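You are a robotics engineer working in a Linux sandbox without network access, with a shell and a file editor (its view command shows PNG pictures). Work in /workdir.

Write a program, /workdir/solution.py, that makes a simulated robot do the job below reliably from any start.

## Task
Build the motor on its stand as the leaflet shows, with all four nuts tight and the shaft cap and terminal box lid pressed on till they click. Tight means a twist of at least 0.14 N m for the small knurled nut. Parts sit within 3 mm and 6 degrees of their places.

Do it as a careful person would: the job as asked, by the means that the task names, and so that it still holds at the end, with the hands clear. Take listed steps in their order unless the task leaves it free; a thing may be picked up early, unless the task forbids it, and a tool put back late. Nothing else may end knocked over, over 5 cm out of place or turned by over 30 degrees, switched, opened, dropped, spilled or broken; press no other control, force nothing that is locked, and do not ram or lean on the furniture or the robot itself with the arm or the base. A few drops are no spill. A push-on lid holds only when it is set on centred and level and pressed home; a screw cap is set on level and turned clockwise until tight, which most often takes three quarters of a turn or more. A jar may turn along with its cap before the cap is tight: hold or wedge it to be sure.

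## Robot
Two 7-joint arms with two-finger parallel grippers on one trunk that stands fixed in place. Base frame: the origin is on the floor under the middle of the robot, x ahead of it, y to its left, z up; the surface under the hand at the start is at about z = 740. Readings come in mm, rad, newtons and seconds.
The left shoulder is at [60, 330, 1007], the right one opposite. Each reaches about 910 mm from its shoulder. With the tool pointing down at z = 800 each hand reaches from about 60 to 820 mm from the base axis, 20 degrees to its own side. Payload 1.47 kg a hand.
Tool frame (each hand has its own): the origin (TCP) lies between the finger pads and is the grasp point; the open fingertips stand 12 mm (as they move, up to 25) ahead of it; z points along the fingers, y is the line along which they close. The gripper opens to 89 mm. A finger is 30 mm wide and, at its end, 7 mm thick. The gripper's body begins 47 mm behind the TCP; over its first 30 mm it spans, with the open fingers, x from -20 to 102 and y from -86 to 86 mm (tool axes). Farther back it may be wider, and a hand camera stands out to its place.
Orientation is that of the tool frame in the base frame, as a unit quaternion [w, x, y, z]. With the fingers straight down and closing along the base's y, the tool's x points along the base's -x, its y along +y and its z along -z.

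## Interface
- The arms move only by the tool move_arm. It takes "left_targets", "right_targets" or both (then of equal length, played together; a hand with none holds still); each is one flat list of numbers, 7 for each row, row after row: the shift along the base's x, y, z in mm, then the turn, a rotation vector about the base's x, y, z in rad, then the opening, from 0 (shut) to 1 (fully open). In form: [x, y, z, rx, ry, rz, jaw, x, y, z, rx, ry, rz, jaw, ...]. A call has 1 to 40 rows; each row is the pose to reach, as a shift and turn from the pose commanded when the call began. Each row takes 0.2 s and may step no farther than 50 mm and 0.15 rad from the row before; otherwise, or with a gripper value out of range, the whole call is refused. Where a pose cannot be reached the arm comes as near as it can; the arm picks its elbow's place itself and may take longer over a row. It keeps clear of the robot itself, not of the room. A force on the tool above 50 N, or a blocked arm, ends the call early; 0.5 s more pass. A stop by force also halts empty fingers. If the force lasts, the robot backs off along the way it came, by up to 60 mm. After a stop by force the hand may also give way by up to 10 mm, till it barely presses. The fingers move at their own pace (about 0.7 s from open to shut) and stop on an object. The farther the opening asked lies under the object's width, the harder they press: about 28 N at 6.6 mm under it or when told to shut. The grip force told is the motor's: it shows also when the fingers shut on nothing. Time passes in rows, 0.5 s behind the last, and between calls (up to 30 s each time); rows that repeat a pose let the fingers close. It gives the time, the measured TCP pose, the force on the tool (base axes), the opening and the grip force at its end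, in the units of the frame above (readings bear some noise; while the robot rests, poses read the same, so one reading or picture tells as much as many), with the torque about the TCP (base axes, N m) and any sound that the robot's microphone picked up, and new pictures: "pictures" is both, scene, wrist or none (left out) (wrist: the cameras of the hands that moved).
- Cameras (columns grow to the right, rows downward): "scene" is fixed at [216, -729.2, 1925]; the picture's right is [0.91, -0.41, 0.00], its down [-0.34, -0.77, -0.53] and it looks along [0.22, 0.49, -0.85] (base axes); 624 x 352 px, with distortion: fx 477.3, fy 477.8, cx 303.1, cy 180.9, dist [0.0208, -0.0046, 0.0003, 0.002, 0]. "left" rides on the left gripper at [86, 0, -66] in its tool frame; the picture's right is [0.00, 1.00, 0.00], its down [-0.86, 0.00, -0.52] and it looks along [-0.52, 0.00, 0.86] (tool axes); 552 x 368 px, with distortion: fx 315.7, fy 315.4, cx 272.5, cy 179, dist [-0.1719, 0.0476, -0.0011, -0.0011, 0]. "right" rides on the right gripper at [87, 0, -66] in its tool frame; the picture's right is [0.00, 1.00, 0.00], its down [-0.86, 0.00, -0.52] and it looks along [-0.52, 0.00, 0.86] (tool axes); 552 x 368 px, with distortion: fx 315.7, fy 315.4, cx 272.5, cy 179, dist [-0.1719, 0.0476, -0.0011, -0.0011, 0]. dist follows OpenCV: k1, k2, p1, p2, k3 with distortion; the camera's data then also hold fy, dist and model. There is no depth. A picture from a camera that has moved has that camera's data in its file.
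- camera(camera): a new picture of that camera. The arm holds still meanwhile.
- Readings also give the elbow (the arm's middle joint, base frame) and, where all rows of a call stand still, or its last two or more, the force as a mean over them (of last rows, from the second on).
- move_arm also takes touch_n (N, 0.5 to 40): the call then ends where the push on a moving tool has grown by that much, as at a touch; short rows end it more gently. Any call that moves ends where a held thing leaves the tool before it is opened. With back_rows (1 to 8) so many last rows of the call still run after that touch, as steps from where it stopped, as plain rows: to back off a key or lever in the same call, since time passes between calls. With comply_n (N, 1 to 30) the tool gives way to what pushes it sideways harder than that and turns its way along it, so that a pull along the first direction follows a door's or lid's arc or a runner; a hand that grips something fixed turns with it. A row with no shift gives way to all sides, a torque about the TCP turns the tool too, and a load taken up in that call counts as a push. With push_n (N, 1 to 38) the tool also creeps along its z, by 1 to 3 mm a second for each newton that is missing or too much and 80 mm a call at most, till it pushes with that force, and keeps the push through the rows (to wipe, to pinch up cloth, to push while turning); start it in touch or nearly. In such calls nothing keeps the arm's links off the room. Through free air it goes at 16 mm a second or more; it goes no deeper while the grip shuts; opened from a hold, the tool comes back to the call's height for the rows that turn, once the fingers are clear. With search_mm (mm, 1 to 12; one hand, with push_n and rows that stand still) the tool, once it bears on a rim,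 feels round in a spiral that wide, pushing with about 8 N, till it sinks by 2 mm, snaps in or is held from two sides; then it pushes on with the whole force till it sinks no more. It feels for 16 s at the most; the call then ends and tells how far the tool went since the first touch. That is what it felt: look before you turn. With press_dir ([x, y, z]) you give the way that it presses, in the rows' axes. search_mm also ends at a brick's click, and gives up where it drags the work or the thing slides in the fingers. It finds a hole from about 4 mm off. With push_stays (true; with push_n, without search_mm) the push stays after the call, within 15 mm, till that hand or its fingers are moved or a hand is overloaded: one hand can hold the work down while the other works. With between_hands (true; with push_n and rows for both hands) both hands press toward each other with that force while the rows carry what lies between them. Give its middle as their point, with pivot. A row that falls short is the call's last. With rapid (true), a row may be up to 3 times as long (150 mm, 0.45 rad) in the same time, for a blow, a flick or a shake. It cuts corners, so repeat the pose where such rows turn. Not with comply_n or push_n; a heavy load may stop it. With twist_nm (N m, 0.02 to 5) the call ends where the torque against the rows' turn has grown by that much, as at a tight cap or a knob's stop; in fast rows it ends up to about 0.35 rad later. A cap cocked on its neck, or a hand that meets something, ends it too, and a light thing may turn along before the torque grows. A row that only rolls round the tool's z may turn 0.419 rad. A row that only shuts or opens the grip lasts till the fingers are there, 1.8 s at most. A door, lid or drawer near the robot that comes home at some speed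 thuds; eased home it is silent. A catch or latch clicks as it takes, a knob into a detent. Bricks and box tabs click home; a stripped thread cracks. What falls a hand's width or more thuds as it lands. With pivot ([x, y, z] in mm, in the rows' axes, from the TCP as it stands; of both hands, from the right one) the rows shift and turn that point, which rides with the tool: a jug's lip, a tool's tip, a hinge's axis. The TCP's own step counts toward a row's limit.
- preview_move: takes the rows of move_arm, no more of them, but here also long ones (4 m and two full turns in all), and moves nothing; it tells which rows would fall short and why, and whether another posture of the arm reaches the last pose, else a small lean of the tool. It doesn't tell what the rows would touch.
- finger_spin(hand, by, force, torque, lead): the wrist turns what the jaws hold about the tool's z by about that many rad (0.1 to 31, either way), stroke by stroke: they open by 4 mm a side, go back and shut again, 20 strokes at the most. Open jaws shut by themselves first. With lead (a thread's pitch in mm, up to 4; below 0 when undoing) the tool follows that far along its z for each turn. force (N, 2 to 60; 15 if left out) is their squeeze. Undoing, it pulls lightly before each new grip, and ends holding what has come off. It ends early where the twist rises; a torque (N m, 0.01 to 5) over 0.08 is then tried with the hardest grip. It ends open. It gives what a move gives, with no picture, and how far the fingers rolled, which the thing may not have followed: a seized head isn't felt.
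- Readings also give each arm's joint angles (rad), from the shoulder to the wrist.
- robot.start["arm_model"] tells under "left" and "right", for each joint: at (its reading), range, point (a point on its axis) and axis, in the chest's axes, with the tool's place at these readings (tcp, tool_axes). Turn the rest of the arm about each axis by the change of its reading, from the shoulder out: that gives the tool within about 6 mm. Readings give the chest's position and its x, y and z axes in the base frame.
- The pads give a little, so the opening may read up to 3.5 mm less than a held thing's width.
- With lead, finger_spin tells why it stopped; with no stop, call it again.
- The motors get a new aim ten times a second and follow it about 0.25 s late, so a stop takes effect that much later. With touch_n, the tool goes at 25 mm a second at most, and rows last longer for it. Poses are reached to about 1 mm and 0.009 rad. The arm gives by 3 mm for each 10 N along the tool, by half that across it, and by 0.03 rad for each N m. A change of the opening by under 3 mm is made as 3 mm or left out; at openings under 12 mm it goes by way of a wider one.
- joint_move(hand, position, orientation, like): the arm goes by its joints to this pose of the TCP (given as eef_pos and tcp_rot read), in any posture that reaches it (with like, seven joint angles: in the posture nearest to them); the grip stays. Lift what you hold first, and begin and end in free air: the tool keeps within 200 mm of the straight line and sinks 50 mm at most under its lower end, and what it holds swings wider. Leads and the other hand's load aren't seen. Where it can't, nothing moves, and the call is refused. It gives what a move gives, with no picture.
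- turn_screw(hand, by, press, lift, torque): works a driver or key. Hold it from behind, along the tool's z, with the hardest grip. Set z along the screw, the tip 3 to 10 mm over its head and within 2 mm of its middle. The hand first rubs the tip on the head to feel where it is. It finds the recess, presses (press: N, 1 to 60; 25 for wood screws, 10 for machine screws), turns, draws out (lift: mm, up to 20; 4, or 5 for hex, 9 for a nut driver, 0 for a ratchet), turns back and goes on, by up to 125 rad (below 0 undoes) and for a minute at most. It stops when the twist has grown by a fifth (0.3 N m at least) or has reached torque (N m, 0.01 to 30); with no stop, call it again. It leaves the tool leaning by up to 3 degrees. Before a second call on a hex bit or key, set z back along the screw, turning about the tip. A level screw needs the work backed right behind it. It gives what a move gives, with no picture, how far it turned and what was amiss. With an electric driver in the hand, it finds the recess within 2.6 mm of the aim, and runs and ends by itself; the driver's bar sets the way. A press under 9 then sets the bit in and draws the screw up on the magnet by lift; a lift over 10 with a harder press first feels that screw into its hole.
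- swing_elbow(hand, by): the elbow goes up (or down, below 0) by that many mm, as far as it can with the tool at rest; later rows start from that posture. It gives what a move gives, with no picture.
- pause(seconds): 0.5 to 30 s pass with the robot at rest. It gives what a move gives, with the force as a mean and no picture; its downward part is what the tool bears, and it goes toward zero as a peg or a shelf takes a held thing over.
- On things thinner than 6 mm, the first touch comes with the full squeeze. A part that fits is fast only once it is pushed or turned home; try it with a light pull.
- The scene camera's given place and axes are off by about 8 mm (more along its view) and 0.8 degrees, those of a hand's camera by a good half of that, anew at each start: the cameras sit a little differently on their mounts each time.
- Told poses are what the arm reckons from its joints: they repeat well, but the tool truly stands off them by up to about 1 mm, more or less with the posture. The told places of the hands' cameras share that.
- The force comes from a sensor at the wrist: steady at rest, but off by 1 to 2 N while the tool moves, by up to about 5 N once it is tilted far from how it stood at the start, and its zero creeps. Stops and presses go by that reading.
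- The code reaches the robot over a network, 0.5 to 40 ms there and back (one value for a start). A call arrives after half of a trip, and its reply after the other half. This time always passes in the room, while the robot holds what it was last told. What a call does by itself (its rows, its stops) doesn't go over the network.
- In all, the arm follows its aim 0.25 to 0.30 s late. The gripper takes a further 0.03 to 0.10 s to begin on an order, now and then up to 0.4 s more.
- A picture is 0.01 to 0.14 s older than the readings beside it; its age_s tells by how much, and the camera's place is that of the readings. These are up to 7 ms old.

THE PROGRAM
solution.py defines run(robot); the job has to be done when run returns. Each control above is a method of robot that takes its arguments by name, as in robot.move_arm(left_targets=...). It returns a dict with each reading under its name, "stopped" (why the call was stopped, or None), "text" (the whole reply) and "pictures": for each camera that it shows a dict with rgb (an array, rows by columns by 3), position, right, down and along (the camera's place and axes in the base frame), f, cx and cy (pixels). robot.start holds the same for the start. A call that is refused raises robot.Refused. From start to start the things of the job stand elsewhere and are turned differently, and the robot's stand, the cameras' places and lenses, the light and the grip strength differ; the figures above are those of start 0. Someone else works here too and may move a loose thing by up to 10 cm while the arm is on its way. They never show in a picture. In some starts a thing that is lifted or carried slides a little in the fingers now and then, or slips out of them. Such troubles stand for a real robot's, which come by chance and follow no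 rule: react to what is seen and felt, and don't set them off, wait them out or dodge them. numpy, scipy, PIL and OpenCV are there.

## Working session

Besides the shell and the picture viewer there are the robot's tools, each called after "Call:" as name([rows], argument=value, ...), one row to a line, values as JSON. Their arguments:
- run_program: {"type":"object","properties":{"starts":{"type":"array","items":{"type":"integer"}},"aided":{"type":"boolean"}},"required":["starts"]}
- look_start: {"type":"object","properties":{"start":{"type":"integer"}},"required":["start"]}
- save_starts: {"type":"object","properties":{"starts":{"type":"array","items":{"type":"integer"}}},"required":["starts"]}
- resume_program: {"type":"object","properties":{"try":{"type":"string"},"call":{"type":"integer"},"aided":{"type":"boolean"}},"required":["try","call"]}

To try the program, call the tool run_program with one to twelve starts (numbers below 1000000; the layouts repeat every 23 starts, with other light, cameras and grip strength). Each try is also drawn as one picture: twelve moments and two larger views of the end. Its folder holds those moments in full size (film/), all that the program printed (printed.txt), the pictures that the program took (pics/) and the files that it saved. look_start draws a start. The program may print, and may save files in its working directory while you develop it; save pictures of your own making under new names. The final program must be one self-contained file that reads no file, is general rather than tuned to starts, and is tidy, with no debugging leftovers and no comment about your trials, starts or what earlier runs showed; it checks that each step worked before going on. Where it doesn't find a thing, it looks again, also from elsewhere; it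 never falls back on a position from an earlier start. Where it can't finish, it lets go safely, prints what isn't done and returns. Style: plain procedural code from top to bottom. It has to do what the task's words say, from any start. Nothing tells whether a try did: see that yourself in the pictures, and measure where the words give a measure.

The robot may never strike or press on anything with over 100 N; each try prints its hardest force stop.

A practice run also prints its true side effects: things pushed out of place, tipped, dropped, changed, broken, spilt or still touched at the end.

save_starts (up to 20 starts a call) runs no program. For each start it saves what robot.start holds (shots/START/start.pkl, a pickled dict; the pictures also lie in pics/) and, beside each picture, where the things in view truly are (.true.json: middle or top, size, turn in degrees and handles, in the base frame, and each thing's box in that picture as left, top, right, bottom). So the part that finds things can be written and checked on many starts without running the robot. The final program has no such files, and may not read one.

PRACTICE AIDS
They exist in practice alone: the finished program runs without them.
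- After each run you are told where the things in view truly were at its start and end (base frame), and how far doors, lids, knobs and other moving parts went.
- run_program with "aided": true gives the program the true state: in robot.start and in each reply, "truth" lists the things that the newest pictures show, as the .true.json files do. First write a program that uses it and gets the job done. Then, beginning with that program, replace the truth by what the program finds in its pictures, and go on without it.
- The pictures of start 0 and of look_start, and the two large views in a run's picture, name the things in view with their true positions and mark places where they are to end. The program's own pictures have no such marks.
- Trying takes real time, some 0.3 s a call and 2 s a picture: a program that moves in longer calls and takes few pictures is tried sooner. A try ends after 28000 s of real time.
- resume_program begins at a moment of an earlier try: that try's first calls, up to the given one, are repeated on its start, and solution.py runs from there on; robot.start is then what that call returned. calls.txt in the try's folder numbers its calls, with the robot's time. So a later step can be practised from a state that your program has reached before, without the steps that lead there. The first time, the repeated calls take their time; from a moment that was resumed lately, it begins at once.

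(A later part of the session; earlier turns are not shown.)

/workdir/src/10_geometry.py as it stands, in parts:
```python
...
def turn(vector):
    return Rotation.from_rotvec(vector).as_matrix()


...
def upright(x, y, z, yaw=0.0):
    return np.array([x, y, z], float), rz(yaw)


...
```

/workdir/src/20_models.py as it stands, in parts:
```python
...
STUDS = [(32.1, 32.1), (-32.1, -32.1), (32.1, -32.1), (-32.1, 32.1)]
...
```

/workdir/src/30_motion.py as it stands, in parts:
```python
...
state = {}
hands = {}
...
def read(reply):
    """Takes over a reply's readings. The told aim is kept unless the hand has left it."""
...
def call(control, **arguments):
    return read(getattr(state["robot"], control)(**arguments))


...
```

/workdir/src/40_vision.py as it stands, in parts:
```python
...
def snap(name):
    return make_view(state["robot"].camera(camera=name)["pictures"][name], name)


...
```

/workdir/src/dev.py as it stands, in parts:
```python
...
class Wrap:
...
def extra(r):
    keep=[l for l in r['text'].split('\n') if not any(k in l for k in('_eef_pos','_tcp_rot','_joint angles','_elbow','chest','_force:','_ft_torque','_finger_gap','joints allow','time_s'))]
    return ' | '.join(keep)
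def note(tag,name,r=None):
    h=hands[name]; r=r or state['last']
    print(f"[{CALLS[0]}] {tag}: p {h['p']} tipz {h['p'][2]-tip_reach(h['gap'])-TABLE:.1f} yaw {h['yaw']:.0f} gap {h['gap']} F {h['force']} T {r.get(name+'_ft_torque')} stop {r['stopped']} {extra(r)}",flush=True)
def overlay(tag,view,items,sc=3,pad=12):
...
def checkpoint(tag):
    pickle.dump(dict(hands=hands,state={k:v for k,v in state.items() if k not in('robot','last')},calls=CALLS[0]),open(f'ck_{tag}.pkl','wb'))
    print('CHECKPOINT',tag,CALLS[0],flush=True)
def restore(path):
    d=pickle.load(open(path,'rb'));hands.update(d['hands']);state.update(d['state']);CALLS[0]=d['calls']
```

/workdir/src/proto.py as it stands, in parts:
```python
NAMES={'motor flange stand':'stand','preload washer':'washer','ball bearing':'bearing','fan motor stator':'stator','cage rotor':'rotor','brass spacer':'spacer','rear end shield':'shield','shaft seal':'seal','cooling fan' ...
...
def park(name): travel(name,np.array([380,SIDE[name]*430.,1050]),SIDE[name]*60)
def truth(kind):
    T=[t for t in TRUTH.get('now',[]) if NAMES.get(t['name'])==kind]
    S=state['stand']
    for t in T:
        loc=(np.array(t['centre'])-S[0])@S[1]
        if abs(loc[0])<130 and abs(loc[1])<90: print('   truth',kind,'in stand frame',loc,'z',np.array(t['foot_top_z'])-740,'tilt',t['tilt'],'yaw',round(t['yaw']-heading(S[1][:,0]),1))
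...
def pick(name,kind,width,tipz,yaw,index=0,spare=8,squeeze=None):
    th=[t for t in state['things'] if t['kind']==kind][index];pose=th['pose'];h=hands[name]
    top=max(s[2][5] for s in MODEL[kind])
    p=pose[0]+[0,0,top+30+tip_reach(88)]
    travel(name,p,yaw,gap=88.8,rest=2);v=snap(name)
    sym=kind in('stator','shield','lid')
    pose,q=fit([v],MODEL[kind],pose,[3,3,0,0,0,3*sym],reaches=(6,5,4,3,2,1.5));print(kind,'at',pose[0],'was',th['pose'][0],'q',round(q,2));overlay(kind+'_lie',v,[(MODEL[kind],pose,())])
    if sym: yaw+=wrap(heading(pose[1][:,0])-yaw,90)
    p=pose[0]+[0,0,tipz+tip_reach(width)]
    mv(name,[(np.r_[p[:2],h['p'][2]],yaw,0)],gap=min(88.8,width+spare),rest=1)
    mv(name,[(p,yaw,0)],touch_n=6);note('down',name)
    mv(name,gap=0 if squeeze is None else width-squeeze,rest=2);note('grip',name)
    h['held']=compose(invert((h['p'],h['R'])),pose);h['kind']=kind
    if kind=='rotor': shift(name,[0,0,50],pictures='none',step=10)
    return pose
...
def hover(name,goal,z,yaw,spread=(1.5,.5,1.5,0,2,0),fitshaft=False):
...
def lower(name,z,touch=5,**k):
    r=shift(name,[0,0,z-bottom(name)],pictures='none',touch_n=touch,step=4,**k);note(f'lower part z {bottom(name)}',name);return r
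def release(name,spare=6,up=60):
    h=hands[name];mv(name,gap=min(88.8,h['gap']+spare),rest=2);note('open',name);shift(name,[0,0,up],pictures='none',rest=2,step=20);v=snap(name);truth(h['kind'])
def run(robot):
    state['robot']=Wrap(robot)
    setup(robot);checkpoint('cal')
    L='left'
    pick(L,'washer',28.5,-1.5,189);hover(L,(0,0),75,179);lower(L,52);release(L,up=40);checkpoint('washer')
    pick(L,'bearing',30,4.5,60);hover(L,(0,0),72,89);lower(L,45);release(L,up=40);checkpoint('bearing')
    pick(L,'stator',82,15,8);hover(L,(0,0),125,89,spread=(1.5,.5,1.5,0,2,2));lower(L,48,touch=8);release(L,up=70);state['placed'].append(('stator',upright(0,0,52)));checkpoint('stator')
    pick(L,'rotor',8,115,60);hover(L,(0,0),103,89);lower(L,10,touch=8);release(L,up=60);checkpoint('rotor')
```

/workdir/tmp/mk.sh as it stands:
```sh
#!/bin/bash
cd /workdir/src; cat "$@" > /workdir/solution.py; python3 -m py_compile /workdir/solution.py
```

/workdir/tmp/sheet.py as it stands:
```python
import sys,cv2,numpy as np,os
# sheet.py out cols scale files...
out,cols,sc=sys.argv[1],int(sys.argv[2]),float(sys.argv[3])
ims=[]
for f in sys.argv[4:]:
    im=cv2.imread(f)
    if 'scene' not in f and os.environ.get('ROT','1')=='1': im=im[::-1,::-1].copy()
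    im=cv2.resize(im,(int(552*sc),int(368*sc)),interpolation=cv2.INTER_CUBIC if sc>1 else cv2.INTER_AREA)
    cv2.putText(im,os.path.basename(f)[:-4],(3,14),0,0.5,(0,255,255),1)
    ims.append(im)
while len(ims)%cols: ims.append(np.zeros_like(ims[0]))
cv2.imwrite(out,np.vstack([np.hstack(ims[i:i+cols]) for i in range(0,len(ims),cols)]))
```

Call:
run_program(starts=[10], aided=true)

```text
start 10: the program ran to its end; ended at 119 s after 68 calls; force stops 0; side effects: none; picture: runs/007_start10/film.png
truly, at the start (base frame, mm): motor flange stand middle [479.0, -13.0, 798.0], turned -91.0 degrees; preload washer middle [311.0, 98.0, 759.0], turned -81.0 degrees; ball bearing middle [341.0, 280.0, 744.0], turned -140.0 degrees; fan motor stator middle [468.0, 342.0, 762.0], turned -82.0 degrees; cage rotor middle [521.0, 184.0, 822.0], turned -110.0 degrees; brass spacer middle [318.0, 186.0, 744.0], turned -53.0 degrees; ball bearing middle [378.0, 203.0, 744.0], turned -46.0 degrees; rear end shield middle [331.0, -19.0, 757.0], turned -28.0 degrees; shaft seal middle [414.0, -262.0, 744.0], turned 68.0 degrees; cooling fan middle [587.0, -203.0, 752.0], turned -108.0 degrees; run capacitor middle [661.0, 280.0, 771.0], turned -110.0 degrees; small knurled nut middle [619.0, 39.0, 750.0], turned 8.0 degrees; small knurled nut middle [442.0, -316.0, 750.0], turned -29.0 degrees; small knurled nut middle [547.0, -317.0, 750.0], turned 54.0 degrees; small knurled nut middle [372.0, -198.0, 750.0], turned -138.0 degrees; shaft cap middle [559.0, -420.0, 747.0], turned -39.0 degrees
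truly, at the end (base frame, mm): motor flange stand middle [479.0, -13.0, 798.0], turned -91.0 degrees; fan motor stator middle [482.0, 433.0, 762.0], turned -83.0 degrees; cage rotor middle [479.0, -11.0, 830.0], turned -75.0 degrees; brass spacer middle [318.0, 186.0, 744.0], turned -53.0 degrees; ball bearing middle [378.0, 203.0, 744.0], turned -46.0 degrees; rear end shield middle [331.0, -19.0, 757.0], turned -28.0 degrees; shaft seal middle [414.0, -262.0, 744.0], turned 68.0 degrees; cooling fan middle [587.0, -203.0, 752.0], turned -108.0 degrees; run capacitor middle [661.0, 280.0, 771.0], turned -110.0 degrees; small knurled nut middle [619.0, 39.0, 750.0], turned 8.0 degrees; small knurled nut middle [442.0, -316.0, 750.0], turned -29.0 degrees; small knurled nut middle [547.0, -317.0, 750.0], turned 54.0 degrees; small knurled nut middle [372.0, -198.0, 750.0], turned -138.0 degrees; shaft cap middle [559.0, -420.0, 747.0], turned -39.0 degrees; terminal box lid middle [602.0, -62.0, 748.0], turned -75.0 degrees; rotor holder middle [520.0, 185.0, 765.0], turned -110.0 degrees
 0.09]
   truth bearing in stand frame [-0.15 -1.44 54.01] z [50. 59.] tilt 0 yaw -15.1
CHECKPOINT bearing 43
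stator at [467.92 342.27 740.  ] was [468. 342. 740.] q 0.04
[47] down: p [468.4  342.92 784.48] tipz 32.4 yaw 8 gap 88.8 F [-0.3  0.1  1.5] T [0.06, 0.01, 0.01] stop stopped in row 2 (left hand): the force on the tool changed by as much as was asked; the commanded pose now lies on the row's line, as far along as the tool got stopped in row 2 (left hand): the force on the tool changed by as much as was asked; the commanded pose now lies on the row's line, as far along as the tool got
[48] grip: p [468.3  342.52 784.68] tipz 20.4 yaw 8 gap 0.0 F [-0.3  0.   0.2] T [0.0, -0.04, -0.01] stop None left_mean force: [-0.54, 0.34, 1.21] | right_mean force: [0.0, 0.0, 0.18]
stator held [ 0.9   0.37 44.24] was [ 0.5  -0.1  44.68] lean 0.17 q 0.09 stand [480.29 -11.26 739.99] -90.94 0.75
  residual [0.22 0.65 0.18]
[52] lower part z 48.1: p [480.89  -9.42 832.3 ] tipz 68.0 yaw 89 gap 0.0 F [-0.2 -0.1  0.3] T [0.0, -0.02, 0.0] stop None 
[53] open: p [480.79  -9.42 832.3 ] tipz 67.6 yaw 89 gap 6.0 F [-0.2  0.1  0.4] T [-0.02, -0.02, 0.01] stop None left_mean force: [-0.19, 0.05, 0.39] | right_mean force: [0.04, 0.0, 0.06]
CHECKPOINT stator 55
rotor at [523.   185.62 749.  ] was [521. 184. 749.] q 0.55
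[59] down: p [522.16 185.38 888.25] tipz 123.3 yaw 60 gap 15.5 F [-0.2  0.2  0.5] T [-0.05, -0.02, 0.0] stop None 
[60] grip: p [522.36 185.28 888.45] tipz 123.7 yaw 60 gap 7.6 F [0.4 0.1 0.6] T [-0.04, -0.02, 0.0] stop None left_mean force: [0.16, 0.21, 0.62] | right_mean force: [0.22, -0.03, 0.05]
rotor held [ -2.82  -0.2  140.  ] was [ -0.37  -0.25 139.45] lean 1.5 q 0.6 stand [480.23 -11.34 739.99] -90.85 0.84
  residual [ 0.99  0.37 -0.45]
[65] lower part z 58.1: p [480.66 -14.69 938.05] tipz 173.3 yaw 89 gap 7.6 F [-0.1  0.5 -2.9] T [-0.08, -0.02, 0.01] stop stopped in row 14 (left hand): the force on the tool changed by as much as was asked; the commanded pose now lies on the row's line, as far along as the tool got stopped in row 14 (left hand): the force on the tool changed by as much as was asked; the commanded pose now lies on the row's line, as far along as the tool got
[66] open: p [479.96 -14.29 938.65] tipz 173.7 yaw 89 gap 13.2 F [0.  0.3 0.3] T [-0.04, 0.0, 0.0] stop None left_mean force: [-0.09, 0.16, -0.21] | right_mean force: [0.19, -0.21, 0.1]
   truth rotor in stand frame [-0.32 -1.23 90.01] z [ 17. 163.] tilt 0 yaw 15.9
CHECKPOINT rotor 68
```

```bash
cd /workdir; sed -i "s/stop {r\['stopped'\]} {extra(r)}/stop {(r['stopped'] or '')[:22]} {extra(r)}/; s/'joints allow','time_s'/'joints allow','time_s','mean force','stopped in row'/" src/dev.py; head -22 runs/007_start10/printed.txt | cut -c1-260; cd runs/007_start10/dbg; ls; ROT=0 python3 ../../../tmp/sheet.py ../../../tmp/a.png 2 1.6 *washer* *bearing* *rotor*
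```

```text
right [479.14 -10.56 740.  ] -90.7107309402175 0.2719861228504141 [-2.89 -1.23 -3.21] [-1.27  1.18  0.48] [ 1.8   1.12 -1.66  1.88  1.11  1.51  1.48]
left [480.34 -11.27 739.99] -90.81958989427373 0.735633257506346 [ 1.76 -2.58 -5.29] [ 0.42 -0.02 -0.08] [ 1.7   0.57 -1.23  1.88  0.6   1.13  1.81]
CHECKPOINT cal 19
washer at [312.2   97.49 758.  ] was [311.  98. 758.] q 0.88
[23] down: p [312.08  96.72 781.3 ] tipz 17.1 yaw 189 gap 36.8 F [-0.5  0.2  0.2] T [-0.03, -0.07, 0.0] stop None 
[24] grip: p [312.08  96.72 781.3 ] tipz 16.6 yaw 189 gap 29.3 F [-0.4  0.2  0.1] T [-0.04, -0.05, 0.01] stop None left_mean force: [-0.38, 0.38, 0.19] | right_mean force: [-0.09, 0.11, 0.14]
washer held [ 0.23 -0.22 23.02] was [ 0.33 -0.69 23.3 ] lean 0.89 q 0.9 stand [480.03 -11.01 739.99] -90.8 0.74
  residual [-0.14 -0.11  0.02]
[28] lower part z 59.8: p [480.26 -11.94 822.83] tipz 58.1 yaw 179 gap 29.3 F [0.1 0.1 0.8] T [0.02, 0.01, 0.0] stop stopped in row 6 (left hand): the force on the tool changed by as much as was asked; the commanded pose now lies on the row's line, as far alon
[29] open: p [480.26 -12.04 822.73] tipz 58.4 yaw 179 gap 35.1 F [0.1 0.  0. ] T [-0.01, 0.01, 0.0] stop None left_mean force: [0.07, 0.09, 0.25] | right_mean force: [-0.05, 0.06, -0.1]
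   truth washer in stand frame [ 1.01 -1.02 49.01] z [48. 50.] tilt 0 yaw -1.2
CHECKPOINT washer 31
bearing at [342.86 279.84 740.  ] was [341. 280. 740.] q 0.79
[35] down: p [342.19 279.32 768.6 ] tipz 4.5 yaw 60 gap 37.7 F [-0.5 -0.1  0.2] T [-0.01, -0.08, 0.0] stop None 
[36] grip: p [342.19 279.72 768.7 ] tipz 4.0 yaw 60 gap 29.3 F [-0.3  0.3  0.3] T [-0.02, -0.04, -0.01] stop None left_mean force: [-0.36, 0.29, 0.29] | right_mean force: [0.08, 0.14, -0.01]
bearing held [ 0.23 -0.23 29.16] was [-0.55 -0.45 28.7 ] lean 0.94 q 0.79 stand [480.44 -11.18 739.99] -90.89 0.73
  residual [ 0.09 -0.26  0.14]
[40] lower part z 53.7: p [480.41 -10.9  822.88] tipz 58.2 yaw 89 gap 29.3 F [-0.1  0.2  0.4] T [-0.03, -0.02, -0.01] stop stopped in row 7 (left hand): the force on the tool changed by as much as was asked; the commanded pose now lies on the row's line, as fa
[41] open: p [480.31 -10.9  822.78] tipz 58.5 yaw 89 gap 35.1 F [-0.2  0.1  0. ] T [-0.01, -0.03, -0.01] stop None left_mean force: [-0.22, 0.07, 0.08] | right_mean force: [0.15, 0.11, 0.09]
   truth bearing in stand frame [-0.15 -1.44 54.01] z [50. 59.] tilt 0 yaw -15.1
CHECKPOINT bearing 43
stator at [467.92 342.27 740.  ] was [468. 342. 740.] q 0.04
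0021_washer_lie.jpg
0026_washer_hover.jpg
0033_bearing_lie.jpg
0038_bearing_hover.jpg
0045_stator_lie.jpg
0050_stator_hover.jpg
0057_rotor_lie.jpg
0063_rotor_hover.jpg
```

View /workdir/tmp/a.png

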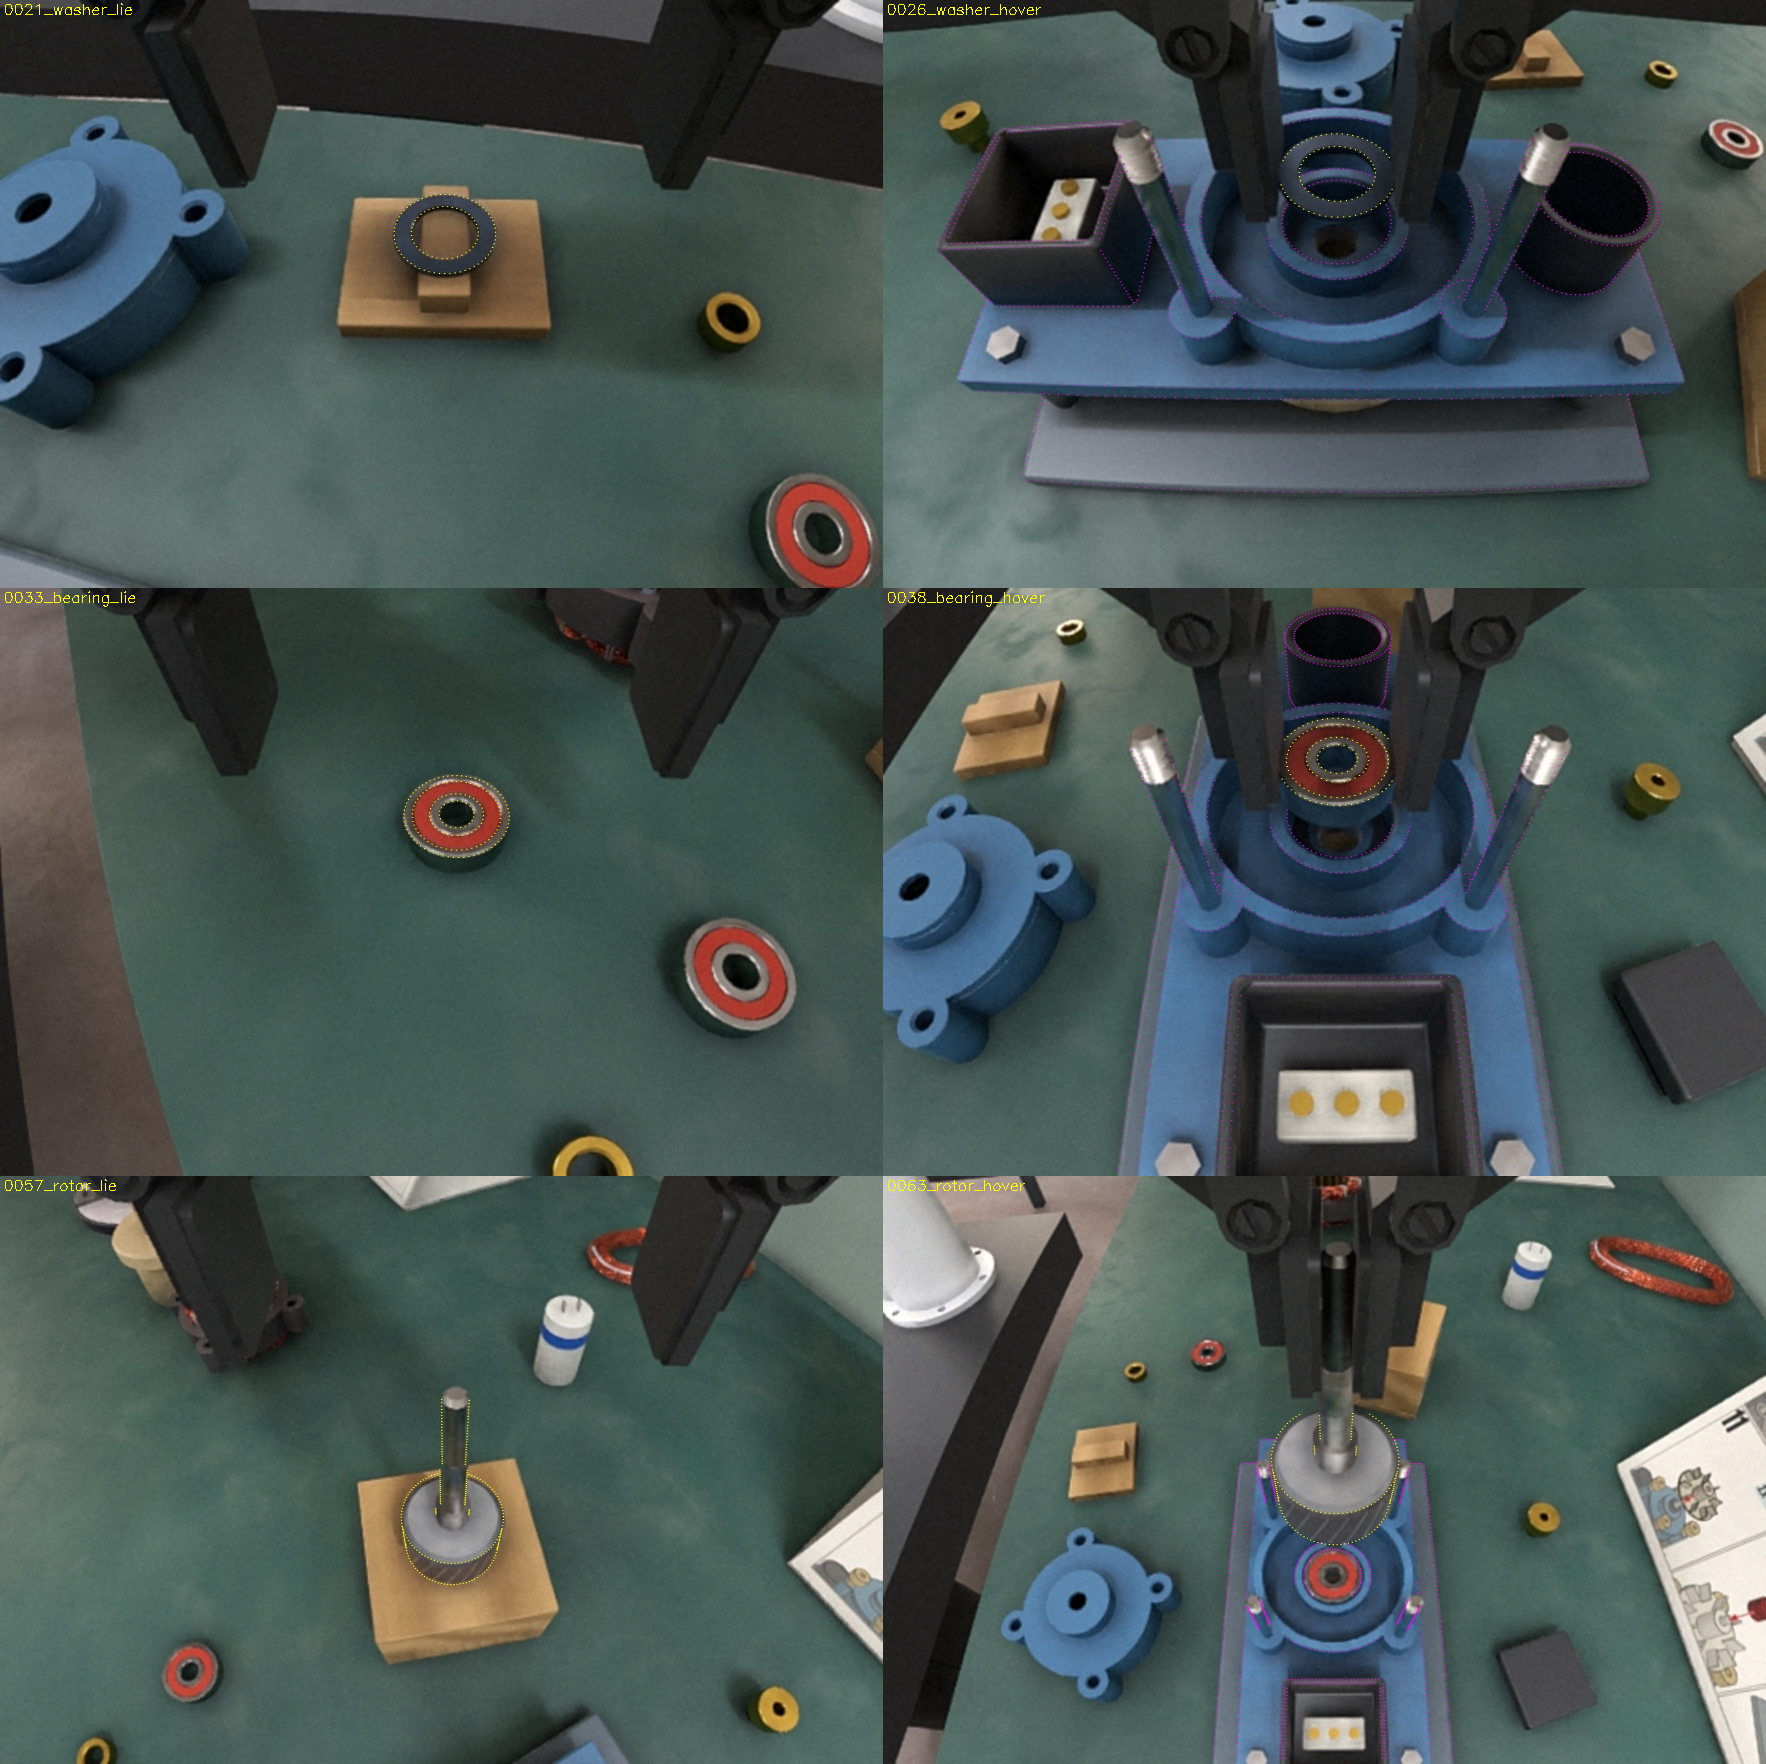

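```bash
cd /workdir/src; python3 - <<'E'
s=open('proto.py').read()
s=s[:s.index('def run(robot)')]
s=s.replace("""    sym=kind in('stator','shield','lid')
""","""    sym=kind in('stator','shield','lid')
    T=min((t for t in TRUTH['now'] if NAMES.get(t['name'])==kind),key=lambda t:np.linalg.norm(t['centre']-pose[0]))
    if np.linalg.norm((T['centre']-pose[0])[:2])>4:
        th['pose']=upright(*T['centre'][:2],T['foot_top_z'][0],T['yaw']);print('moved',T);return pick(name,kind,width,tipz,yaw,index,spare,squeeze)
""")
s=s.replace("state['things'] if t['kind']==kind][index]","state['things'] if t['kind']==kind][index]")
open('proto.py','w').write(s)
E
cat > p2.py <<'E'
def run(robot):
    state['robot']=Wrap(robot);restore('/workdir/runs/007_start10/ck_bearing.pkl')
    hands['right']['mount']=(np.array([1.41,7.58,0.88]),turn([0.0001,0.0012,0.0024]))
    L='left';Rr='right'
    pick(L,'stator',82,15,8);hover(L,(0,0),125,89,spread=(1.5,.5,1.5,0,2,2));lower(L,48,touch=8);release(L,up=70);state['placed'].append(('stator',upright(0,0,52)));checkpoint('stator')
    pick(L,'rotor',8,115,60);hover(L,(0,0),103,89,spread=(1,.5,.1,0,0,0));lower(L,10,touch=8);release(L,up=60);state['rotor_z']=17;state['placed'].append(('rotor',upright(0,0,17)));checkpoint('rotor')
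    pick(L,'spacer',17,1.5,60);hover(L,(0,0),178,89,fitshaft=True);lower(L,110,touch=4);release(L,up=70);checkpoint('spacer')
    pick(L,'bearing',30,2,60,1);hover(L,(0,0),178,89,fitshaft=True);lower(L,104,touch=4);release(L,up=70);checkpoint('bearing2')
    park(L)
    pick(Rr,'shield',38.5,27,-30);hover(Rr,(0,0),172,-91,spread=(1.5,.5,1.5,0,2,2));lower(Rr,78,touch=8);release(Rr,up=70);state['placed'].append(('shield',upright(0,0,84)));checkpoint('shield')
    pick(Rr,'nut',20.6,13,-30,1);hover(Rr,STUDS[1],130,-46);lower(Rr,100,touch=4);checkpoint('nut_on')
E
../tmp/mk.sh [0-4]*.py dev.py proto.py p2.py
```

```text
(no output)
```

Call:
resume_program(try="007_start10", call=43, aided=true)

```text
start 10: the program ran to its end; ended at 209 s after 75 calls; force stops 0; side effects: fm nut1 is still touched; picture: runs/008_start10/film.png
truly, at the start (base frame, mm): motor flange stand middle [479.0, -13.0, 798.0], turned -91.0 degrees; preload washer middle [311.0, 98.0, 759.0], turned -81.0 degrees; ball bearing middle [341.0, 280.0, 744.0], turned -140.0 degrees; fan motor stator middle [468.0, 342.0, 762.0], turned -82.0 degrees; cage rotor middle [521.0, 184.0, 822.0], turned -110.0 degrees; brass spacer middle [318.0, 186.0, 744.0], turned -53.0 degrees; ball bearing middle [378.0, 203.0, 744.0], turned -46.0 degrees; rear end shield middle [331.0, -19.0, 757.0], turned -28.0 degrees; shaft seal middle [414.0, -262.0, 744.0], turned 68.0 degrees; cooling fan middle [587.0, -203.0, 752.0], turned -108.0 degrees; run capacitor middle [661.0, 280.0, 771.0], turned -110.0 degrees; small knurled nut middle [619.0, 39.0, 750.0], turned 8.0 degrees; small knurled nut middle [442.0, -316.0, 750.0], turned -29.0 degrees; small knurled nut middle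 [547.0, -317.0, 750.0], turned 54.0 degrees; small knurled nut middle [372.0, -198.0, 750.0], turned -138.0 degrees; shaft cap middle [559.0, -420.0, 747.0], turned -39.0 degrees
truly, at the end (base frame, mm): motor flange stand middle [479.0, -13.0, 798.0], turned -91.0 degrees; fan motor stator middle [483.0, 433.0, 762.0], turned -84.0 degrees; cage rotor middle [479.0, -11.0, 830.0], turned -79.0 degrees; ball bearing middle [479.0, -11.0, 850.0], turned -16.0 degrees; rear end shield middle [479.0, -11.0, 840.0], turned -90.0 degrees; shaft seal middle [414.0, -262.0, 744.0], turned 68.0 degrees; cooling fan middle [587.0, -203.0, 752.0], turned -108.0 degrees; run capacitor middle [661.0, 280.0, 771.0], turned -110.0 degrees; small knurled nut middle [619.0, 39.0, 750.0], turned 8.0 degrees; small knurled nut middle [447.0, 21.0, 864.0], turned -46.0 degrees; small knurled nut middle [547.0, -317.0, 750.0], turned 54.0 degrees; small knurled nut middle [372.0, -198.0, 750.0], turned -138.0 degrees; shaft cap middle [559.0, -420.0, 747.0], turned -39.0 degrees; terminal box lid middle [602.0, -62.0, 748.0], turned -75.0 degrees; washer rest middle [311.0, 98.0, 749.0], turned -81.0 degrees; rotor holder middle [521.0, 185.0, 765.0], turned -110.0 degrees
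875.76] tipz 110.8 yaw 89 gap 20.9 F [-0.2  0.2  0.3] T [-0.03, -0.03, 0.0] stop  
   truth spacer in stand frame [ -0.15  -1.24 101.01] z [ 97. 105.] tilt 0 yaw 61.9
CHECKPOINT spacer 84
bearing at [379.86 203.05 740.  ] was [378. 203. 740.] q 0.85
[88] down: p [379.45 203.09 766.63] tipz 2.5 yaw 60 gap 37.7 F [-0.3  0.5  0.4] T [-0.08, -0.05, 0.01] stop  
[89] grip: p [379.35 203.19 766.73] tipz 2.0 yaw 60 gap 28.8 F [-0.6  0.6  0.4] T [-0.06, -0.07, 0.0] stop  
bearing held [-0.32 -0.36 26.55] was [-0.06 -0.52 26.73] lean 0.38 q 0.75 stand [480.2  -11.35 739.99] -90.86 0.84
shaft [ 0.83  0.12 17.  ] 0.8302065865560011
  residual [-0.02  0.23 -0.28]
[93] lower part z 106.0: p [480.31 -12.27 872.56] tipz 107.8 yaw 89 gap 28.8 F [-0.2  0.8  0.6] T [-0.02, -0.05, 0.0] stop stopped in row 19 (lef 
[94] open: p [480.31 -12.37 872.56] tipz 108.2 yaw 89 gap 35.1 F [-0.2  0.3  0.1] T [-0.04, -0.04, 0.01] stop  
   truth bearing in stand frame [-0.34 -1.2  54.01] z [50. 59.] tilt 0 yaw -16.1
   truth bearing in stand frame [  0.66  -1.19 110.01] z [105. 114.] tilt 0 yaw 74.9
CHECKPOINT bearing2 96
shield at [331.46 -19.09 740.  ] was [331. -19. 740.] q 0.7
[101] down: p [331.18 -18.96 791.25] tipz 28.1 yaw -29 gap 46.3 F [ 0.3 -0.1  0.3] T [0.01, 0.04, 0.0] stop  
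[102] grip: p [331.18 -18.96 791.35] tipz 27.3 yaw -29 gap 38.8 F [ 0.2 -0.2  0.6] T [-0.02, 0.08, 0.0] stop  
shield held [-0.59 -0.22 51.06] was [-0.33 -0.08 51.35] lean 0.55 q 0.56 stand [478.44 -10.53 739.99] -90.88 0.7
  residual [-0.57 -0.14 -0.46]
[106] lower part z 83.3: p [479.11  -9.78 874.4 ] tipz 110.4 yaw -91 gap 38.8 F [-0.2 -0.4  0.3] T [0.0, -0.01, 0.01] stop stopped in row 24 (rig 
[107] open: p [478.21  -9.38 874.7 ] tipz 111.3 yaw -91 gap 44.4 F [ 0.  -0.3  0. ] T [0.04, 0.0, 0.01] stop  
   truth shield in stand frame [  0.46   0.56 100.01] z [ 82. 117.] tilt 0 yaw 0.9
CHECKPOINT shield 109
nut at [ 442.64 -316.48  740.  ] was [ 442. -316.  740.] q 0.84
[113] down: p [ 441.95 -316.74  777.69] tipz 12.9 yaw -30 gap 28.4 F [ 0.3 -0.4  0.1] T [0.06, 0.04, 0.01] stop  
[114] grip: p [ 442.05 -316.74  777.79] tipz 12.8 yaw -30 gap 20.0 F [ 0.2 -0.2  0.5] T [0.01, -0.03, 0.01] stop  
nut held [-0.71  0.03 37.19] was [-0.49  0.4  37.79] lean 0.83 q 0.71 stand [479.11 -11.22 739.99] -91.11 0.71
  residual [-0.59  0.04 -0.5 ]
[118] lower part z 115.4: p [447.23  21.83 892.57] tipz 127.6 yaw -46 gap 20.0 F [ 0.2 -0.1  0.8] T [0.01, 0.02, 0.0] stop stopped in row 6 (righ 
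CHECKPOINT nut_on 118
```

```bash
cd /workdir; head -18 runs/008_start10/printed.txt | cut -c1-220; head -3 runs/008_start10/calls.txt;  tail -1 runs/008_start10/calls.txt; cd runs/008_start10/dbg; ls; ROT=0 python3 ../../../tmp/sheet.py ../../../tmp/a.png 3 1.1 *stator* *spacer_sh* *shield_h* *nut_h*
```

```text
moved {'name': 'fan motor stator', 'centre': [480.0, 420.0, 762.0], 'size': [82.0, 82.0, 44.0], 'yaw': -84.0, 'tilt': 0, 'foot_top_z': [740.0, 784.0]}
moved {'name': 'fan motor stator', 'centre': [483.0, 433.0, 762.0], 'size': [82.0, 82.0, 44.0], 'yaw': -84.0, 'tilt': 0, 'foot_top_z': [740.0, 784.0]}
stator at [484.21 434.2  740.  ] was [483. 433. 740.] q 0.6
[51] down: p [484.17 434.68 814.88] tipz 62.8 yaw 6 gap 88.8 F [-0.5 -0.6  1.7] T [0.06, -0.02, 0.02] stop stopped in row 1 (left 
[52] grip: p [484.07 434.88 814.68] tipz 50.4 yaw 6 gap 0.0 F [ 0.  -0.1  0.3] T [0.01, 0.01, -0.01] stop  
stator held [-0.14 -0.71 73.92] was [ 0.08 -0.69 74.68] lean 0.53 q 0.1 stand [480.2  -11.19 739.99] -90.88 0.82
  residual [ 0.27  0.43 -0.51]
[56] lower part z 48.9: p [480.16 -10.79 862.8 ] tipz 98.5 yaw 89 gap 0.0 F [-0.4 -0.2  0.5] T [0.03, -0.05, 0.01] stop  
[57] open: p [480.16 -10.89 862.9 ] tipz 98.2 yaw 89 gap 6.0 F [-0.3 -0.2  0.4] T [0.03, -0.04, 0.0] stop  
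CHECKPOINT stator 59
rotor at [522.51 185.76 749.  ] was [521. 184. 749.] q 0.57
[63] down: p [522.74 185.78 888.86] tipz 123.9 yaw 60 gap 15.5 F [0.  0.  0.3] T [0.0, 0.01, 0.01] stop  
[64] grip: p [522.74 185.78 888.66] tipz 123.9 yaw 60 gap 7.6 F [-0.2 -0.1  0.3] T [0.02, 0.0, 0.01] stop  
rotor held [ -0.01   0.01 139.66] was [  0.13   0.19 139.66] lean 0.34 q 0.52 stand [480.46 -11.46 739.99] -90.86 0.82
  residual [-0.17  0.33 -0.03]
[69] lower part z 18.1: p [480.89 -11.65 897.72] tipz 133.0 yaw 89 gap 7.6 F [-0.1  0.5 -2.3] T [-0.02, 0.0, 0.0] stop stopped in row 24 (lef 
[70] open: p [479.99 -11.45 898.02] tipz 133.1 yaw 89 gap 13.2 F [-0.1  0.2  0.2] T [-0.03, -0.01, 0.0] stop  
   truth rotor in stand frame [-0.44 -1.46 90.01] z [ 17. 163.] tilt 0 yaw 10.9
1 2.6 s move_arm
2 5.9 s move_arm
3 5.9 s camera
118 208.7 s move_arm
0049_stator_lie.jpg
0054_stator_hover.jpg
0061_rotor_lie.jpg
0067_rotor_hover.jpg
0074_spacer_lie.jpg
0079_spacer_hover.jpg
0079_spacer_shaft.jpg
0086_bearing_lie.jpg
0091_bearing_hover.jpg
0091_bearing_shaft.jpg
0099_shield_lie.jpg
0104_shield_hover.jpg
0111_nut_lie.jpg
0116_nut_hover.jpg
```

View /workdir/tmp/a.png

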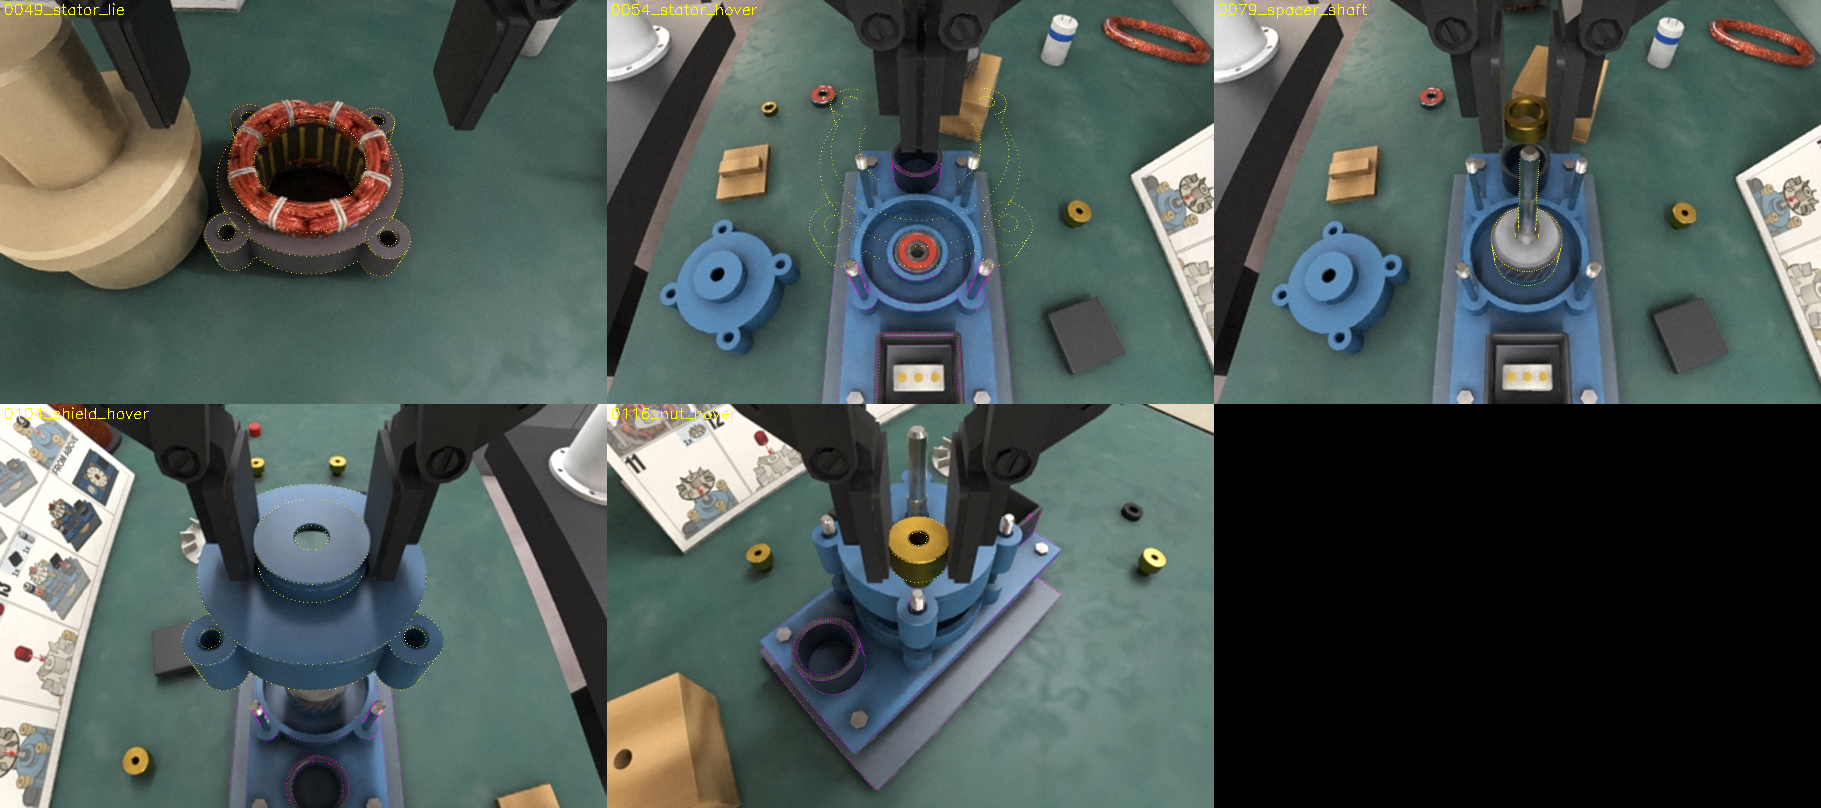

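```bash
cd /workdir/src; sed -i "s/pick(L,'stator',82,15,8)/pick(L,'stator',82,15,96)/" p2.py; cat >> p2.py <<'E'
    for k in range(3):
        r=call('finger_spin',hand=Rr,by=12,lead=1.0,torque=0.2);note('spin',Rr);print(r['text'][-700:] if k==0 else '',[k for k in r if 'left' not in k]);snap(Rr);truth('nut')
E
../tmp/mk.sh [0-4]*.py dev.py proto.py p2.py
```

```text
(no output)
```

Call:
resume_program(try="007_start10", call=43, aided=true)

```text
start 10: the program ran to its end; ended at 336 s after 81 calls; force stops 0; side effects: none; picture: runs/009_start10/film.png
truly, at the start (base frame, mm): motor flange stand middle [479.0, -13.0, 798.0], turned -91.0 degrees; preload washer middle [311.0, 98.0, 759.0], turned -81.0 degrees; ball bearing middle [341.0, 280.0, 744.0], turned -140.0 degrees; fan motor stator middle [468.0, 342.0, 762.0], turned -82.0 degrees; cage rotor middle [521.0, 184.0, 822.0], turned -110.0 degrees; brass spacer middle [318.0, 186.0, 744.0], turned -53.0 degrees; ball bearing middle [378.0, 203.0, 744.0], turned -46.0 degrees; rear end shield middle [331.0, -19.0, 757.0], turned -28.0 degrees; shaft seal middle [414.0, -262.0, 744.0], turned 68.0 degrees; cooling fan middle [587.0, -203.0, 752.0], turned -108.0 degrees; run capacitor middle [661.0, 280.0, 771.0], turned -110.0 degrees; small knurled nut middle [619.0, 39.0, 750.0], turned 8.0 degrees; small knurled nut middle [442.0, -316.0, 750.0], turned -29.0 degrees; small knurled nut middle [547.0, -317.0, 750.0], turned 54.0 degrees; small knurled nut middle [372.0, -198.0, 750.0], turned -138.0 degrees; shaft cap middle [559.0, -420.0, 747.0], turned -39.0 degrees
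truly, at the end (base frame, mm): motor flange stand middle [479.0, -13.0, 798.0], turned -91.0 degrees; fan motor stator middle [480.0, -11.0, 814.0], turned -91.0 degrees; cage rotor middle [479.0, -11.0, 830.0], turned -77.0 degrees; ball bearing middle [479.0, -11.0, 850.0], turned -17.0 degrees; rear end shield middle [479.0, -11.0, 841.0], turned -91.0 degrees; cooling fan middle [587.0, -203.0, 752.0], turned -108.0 degrees; run capacitor middle [661.0, 280.0, 771.0], turned -110.0 degrees; small knurled nut middle [619.0, 39.0, 750.0], turned 8.0 degrees; small knurled nut middle [447.0, 21.0, 859.0], turned 51.0 degrees; small knurled nut middle [547.0, -317.0, 750.0], turned 54.0 degrees; shaft cap middle [559.0, -420.0, 747.0], turned -39.0 degrees; terminal box lid middle [602.0, -62.0, 748.0], turned -75.0 degrees; washer rest middle [311.0, 98.0, 749.0], turned -81.0 degrees; rotor holder middle [521.0, 184.0, 765.0], turned -110.0 degrees; short stepped mandrel middle [460.0, 520.0, 793.0], turned -90.0 degrees; leaflet middle [805.0, -115.0, 873.0], turned -86.0 degrees
.2  -0.62 38.01] lean 0.64 q 0.69 stand [478.98 -11.22 739.99] -91.12 0.75
  residual [0.4  0.5  0.01]
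[118] lower part z 115.6: p [448.04  21.04 894.38] tipz 129.4 yaw -46 gap 20.0 F [0.  0.1 1. ] T [0.0, 0.08, 0.01] stop stopped in row 6 (righ 
CHECKPOINT nut_on 118
[119] spin: p [445.94  22.64 891.98] tipz 127.4 yaw -194 gap 31.2 F [ 0.  -0.2 -0.1] T [0.03, 0.01, 0.01] stop  fingers rolled: 12.008 | strokes: 5
left_mean force: [-0.45, 0.07, 0.45]
left_ft_torque: [-0.03, -0.05, 0.0]
left_finger_gap: 35.1
left_gripper_force: 0.1
left_joint angles: [2.293, 0.553, -2.723, 2.262, 0.22, 1.395, -2.62]
left_elbow: [0.9, 231.0, 1282.1]
right_eef_pos: [446.7, 21.6, 891.9]
right_tcp_rot: [-0.005, 0.992, -0.124, -0.001]
right_force: [0.0, -0.2, -0.1]
right_mean force: [0.11, -0.11, -0.41]
right_ft_torque: [0.03, 0.01, 0.01]
right_finger_gap: 31.2
right_gripper_force: 0.0
right_joint angles: [1.538, 0.375, -0.883, 1.941, 0.356, 0.981, 0.737]
right_elbow: [105.0, -193.1, 1266.9]
chest position: [-0.0, -0.2, 1007.1]
chest axes: [[1.0, 0.0, 0.0], [0.0, 1.0, 0.0], [0.0, 0.0, 1.0]]
fingers rolled: 12.008
strokes: 5 ['stopped', 'text', 'time_s', 'right_eef_pos', 'right_tcp_rot', 'right_force', 'right_mean force', 'right_ft_torque', 'right_finger_gap', 'right_gripper_force', 'right_joint angles', 'right_elbow', 'chest position', 'chest axes', 'fingers rolled', 'strokes', 'truth', 'pictures']
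   truth nut in stand frame [-31.59 -32.6  123.01] z [112. 133.] tilt 0 yaw 77.1
[121] spin: p [448.01  20.9  890.26] tipz 125.7 yaw -161 gap 31.2 F [-0.1  0.3  0.1] T [-0.05, 0.0, 0.0] stop  fingers rolled: 12.008 | strokes: 6
 ['stopped', 'text', 'time_s', 'right_eef_pos', 'right_tcp_rot', 'right_force', 'right_mean force', 'right_ft_torque', 'right_finger_gap', 'right_gripper_force', 'right_joint angles', 'right_elbow', 'chest position', 'chest axes', 'fingers rolled', 'strokes', 'truth', 'pictures']
   truth nut in stand frame [-31.59 -32.6  121.01] z [110. 131.] tilt 0 yaw 110.1
[123] spin: p [449.63  22.37 887.94] tipz 123.3 yaw -309 gap 31.2 F [ 0.3 -0.2  0.2] T [0.03, 0.05, 0.01] stop  fingers rolled: 12.008 | strokes: 5
 ['stopped', 'text', 'time_s', 'right_eef_pos', 'right_tcp_rot', 'right_force', 'right_mean force', 'right_ft_torque', 'right_finger_gap', 'right_gripper_force', 'right_joint angles', 'right_elbow', 'chest position', 'chest axes', 'fingers rolled', 'strokes', 'truth', 'pictures']
   truth nut in stand frame [-31.59 -32.6  119.01] z [108. 129.] tilt 0 yaw 142.1
```

```bash
cd /workdir; grep -v -E "down:|open:|residual" runs/009_start10/printed.txt | head -40 | cut -c1-200
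```

```text
moved {'name': 'fan motor stator', 'centre': [480.0, 420.0, 762.0], 'size': [82.0, 82.0, 44.0], 'yaw': -84.0, 'tilt': 0, 'foot_top_z': [740.0, 784.0]}
moved {'name': 'fan motor stator', 'centre': [482.0, 433.0, 762.0], 'size': [82.0, 82.0, 44.0], 'yaw': -84.0, 'tilt': 0, 'foot_top_z': [740.0, 784.0]}
stator at [483.83 433.42 740.  ] was [482. 433. 740.] q 0.52
[52] grip: p [483.04 433.33 769.78] tipz 15.0 yaw 96 gap 82.0 F [-1.7  0.   6.1] T [0.02, 0.05, -0.05] stop  
stator held [ 0.07 -0.06 28.89] was [ 0.07 -0.62 29.78] lean 0.38 q 0.55 stand [480.17 -11.27 739.99] -90.96 0.77
[56] lower part z 52.2: p [480.81 -11.21 821.13] tipz 66.4 yaw 89 gap 82.0 F [-0.8  0.3 -5. ] T [0.01, -0.09, 0.04] stop stopped in row 19 (lef 
   truth stator in stand frame [-0.27 -0.18 74.01] z [52. 96.] tilt 0 yaw -0.0
CHECKPOINT stator 59
rotor at [522.66 185.27 749.  ] was [521. 184. 749.] q 0.54
[64] grip: p [522.97 185.46 889.04] tipz 124.3 yaw 60 gap 7.6 F [-0.6 -0.1  0.3] T [-0.03, 0.04, -0.01] stop  
rotor held [ -2.54   0.15 140.03] was [ -0.55   0.   140.04] lean 0.49 q 0.38 stand [480.32 -11.56 739.99] -90.88 0.76
[69] lower part z 42.4: p [480.53 -13.85 922.45] tipz 157.7 yaw 89 gap 7.6 F [ 0.2  0.3 -2.1] T [-0.03, -0.11, 0.0] stop stopped in row 18 (lef 
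   truth rotor in stand frame [-0.54 -1.33 90.01] z [ 17. 163.] tilt 0 yaw 14.9
CHECKPOINT rotor 72
spacer at [319.5  185.22 740.  ] was [318. 186. 740.] q 0.79
[77] grip: p [319.55 185.68 766.51] tipz 1.5 yaw 60 gap 15.5 F [-0.4  0.1  0.4] T [-0.02, -0.06, 0.01] stop  
spacer held [-0.06 -0.49 25.78] was [ 0.4  -0.14 26.51] lean 0.92 q 0.74 stand [480.08 -11.89 739.99] -90.91 0.79
shaft [-0.84  0.43 17.  ] 0.7104430680765825
[81] lower part z 109.5: p [480.54 -11.25 875.29] tipz 110.3 yaw 89 gap 15.5 F [0.3 0.5 0.3] T [-0.04, 0.02, 0.01] stop  
   truth spacer in stand frame [ -0.87  -1.1  101.01] z [ 97. 105.] tilt 0 yaw 68.9
CHECKPOINT spacer 84
bearing at [379.59 202.55 740.  ] was [378. 203. 740.] q 0.81
[89] grip: p [379.07 202.35 767.02] tipz 2.3 yaw 60 gap 28.8 F [-0.5  0.4  0. ] T [-0.08, -0.08, 0.01] stop  
bearing held [-1.26 -0.07 27.23] was [-0.36 -0.37 27.02] lean 0.61 q 0.79 stand [480.02 -11.5  739.99] -90.88 0.77
shaft [-0.4   0.57 17.  ] 0.7630982727420573
[93] lower part z 104.8: p [480.47 -11.61 872.  ] tipz 107.3 yaw 89 gap 28.8 F [-0.4  0.5  0.6] T [-0.02, -0.01, 0.0] stop stopped in row 19 (lef 
   truth bearing in stand frame [ -0.48  -1.03 110.01] z [105. 114.] tilt 0 yaw 73.9
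CHECKPOINT bearing2 96
shield at [331.42 -19.   740.  ] was [331. -19. 740.] q 0.7
[102] grip: p [331.46 -20.06 791.66] tipz 27.6 yaw -29 gap 38.8 F [-1.3 -1.3  4.1] T [0.09, -0.06, 0.01] stop  
shield held [-0.07 -0.28 51.81] was [ 0.14  0.58 51.66] lean 0.48 q 0.59 stand [478.74 -10.62 739.99] -90.89 0.55
[106] lower part z 84.1: p [479.33 -11.03 875.9 ] tipz 111.9 yaw -91 gap 38.8 F [ 0.  -0.6  0.3] T [0.09, 0.03, 0.02] stop stopped in row 24 (rig 
   truth shield in stand frame [  0.37   0.27 101.01] z [ 84. 119.] tilt 0 yaw -0.1
CHECKPOINT shield 109
nut at [ 442.75 -316.36  740.  ] was [ 442. -316.  740.] q 0.83
[114] grip: p [ 443.05 -316.    778.01] tipz 13.0 yaw -30 gap 20.0 F [-0.4 -0.3  0.5] T [0.01, 0.0, 0.01] stop  
nut held [ 0.55 -0.34 38.78] was [-0.2  -0.62 38.01] lean 0.64 q 0.69 stand [478.98 -11.22 739.99] -91.12 0.75
[118] lower part z 115.6: p [448.04  21.04 894.38] tipz 129.4 yaw -46 gap 20.0 F [0.  0.1 1. ] T [0.0, 0.08, 0.01] stop stopped in row 6 (righ 
CHECKPOINT nut_on 118
[119] spin: p [445.94  22.64 891.98] tipz 127.4 yaw -194 gap 31.2 F [ 0.  -0.2 -0.1] T [0.03, 0.01, 0.01] stop  fingers rolled: 12.008 | strokes: 5
```

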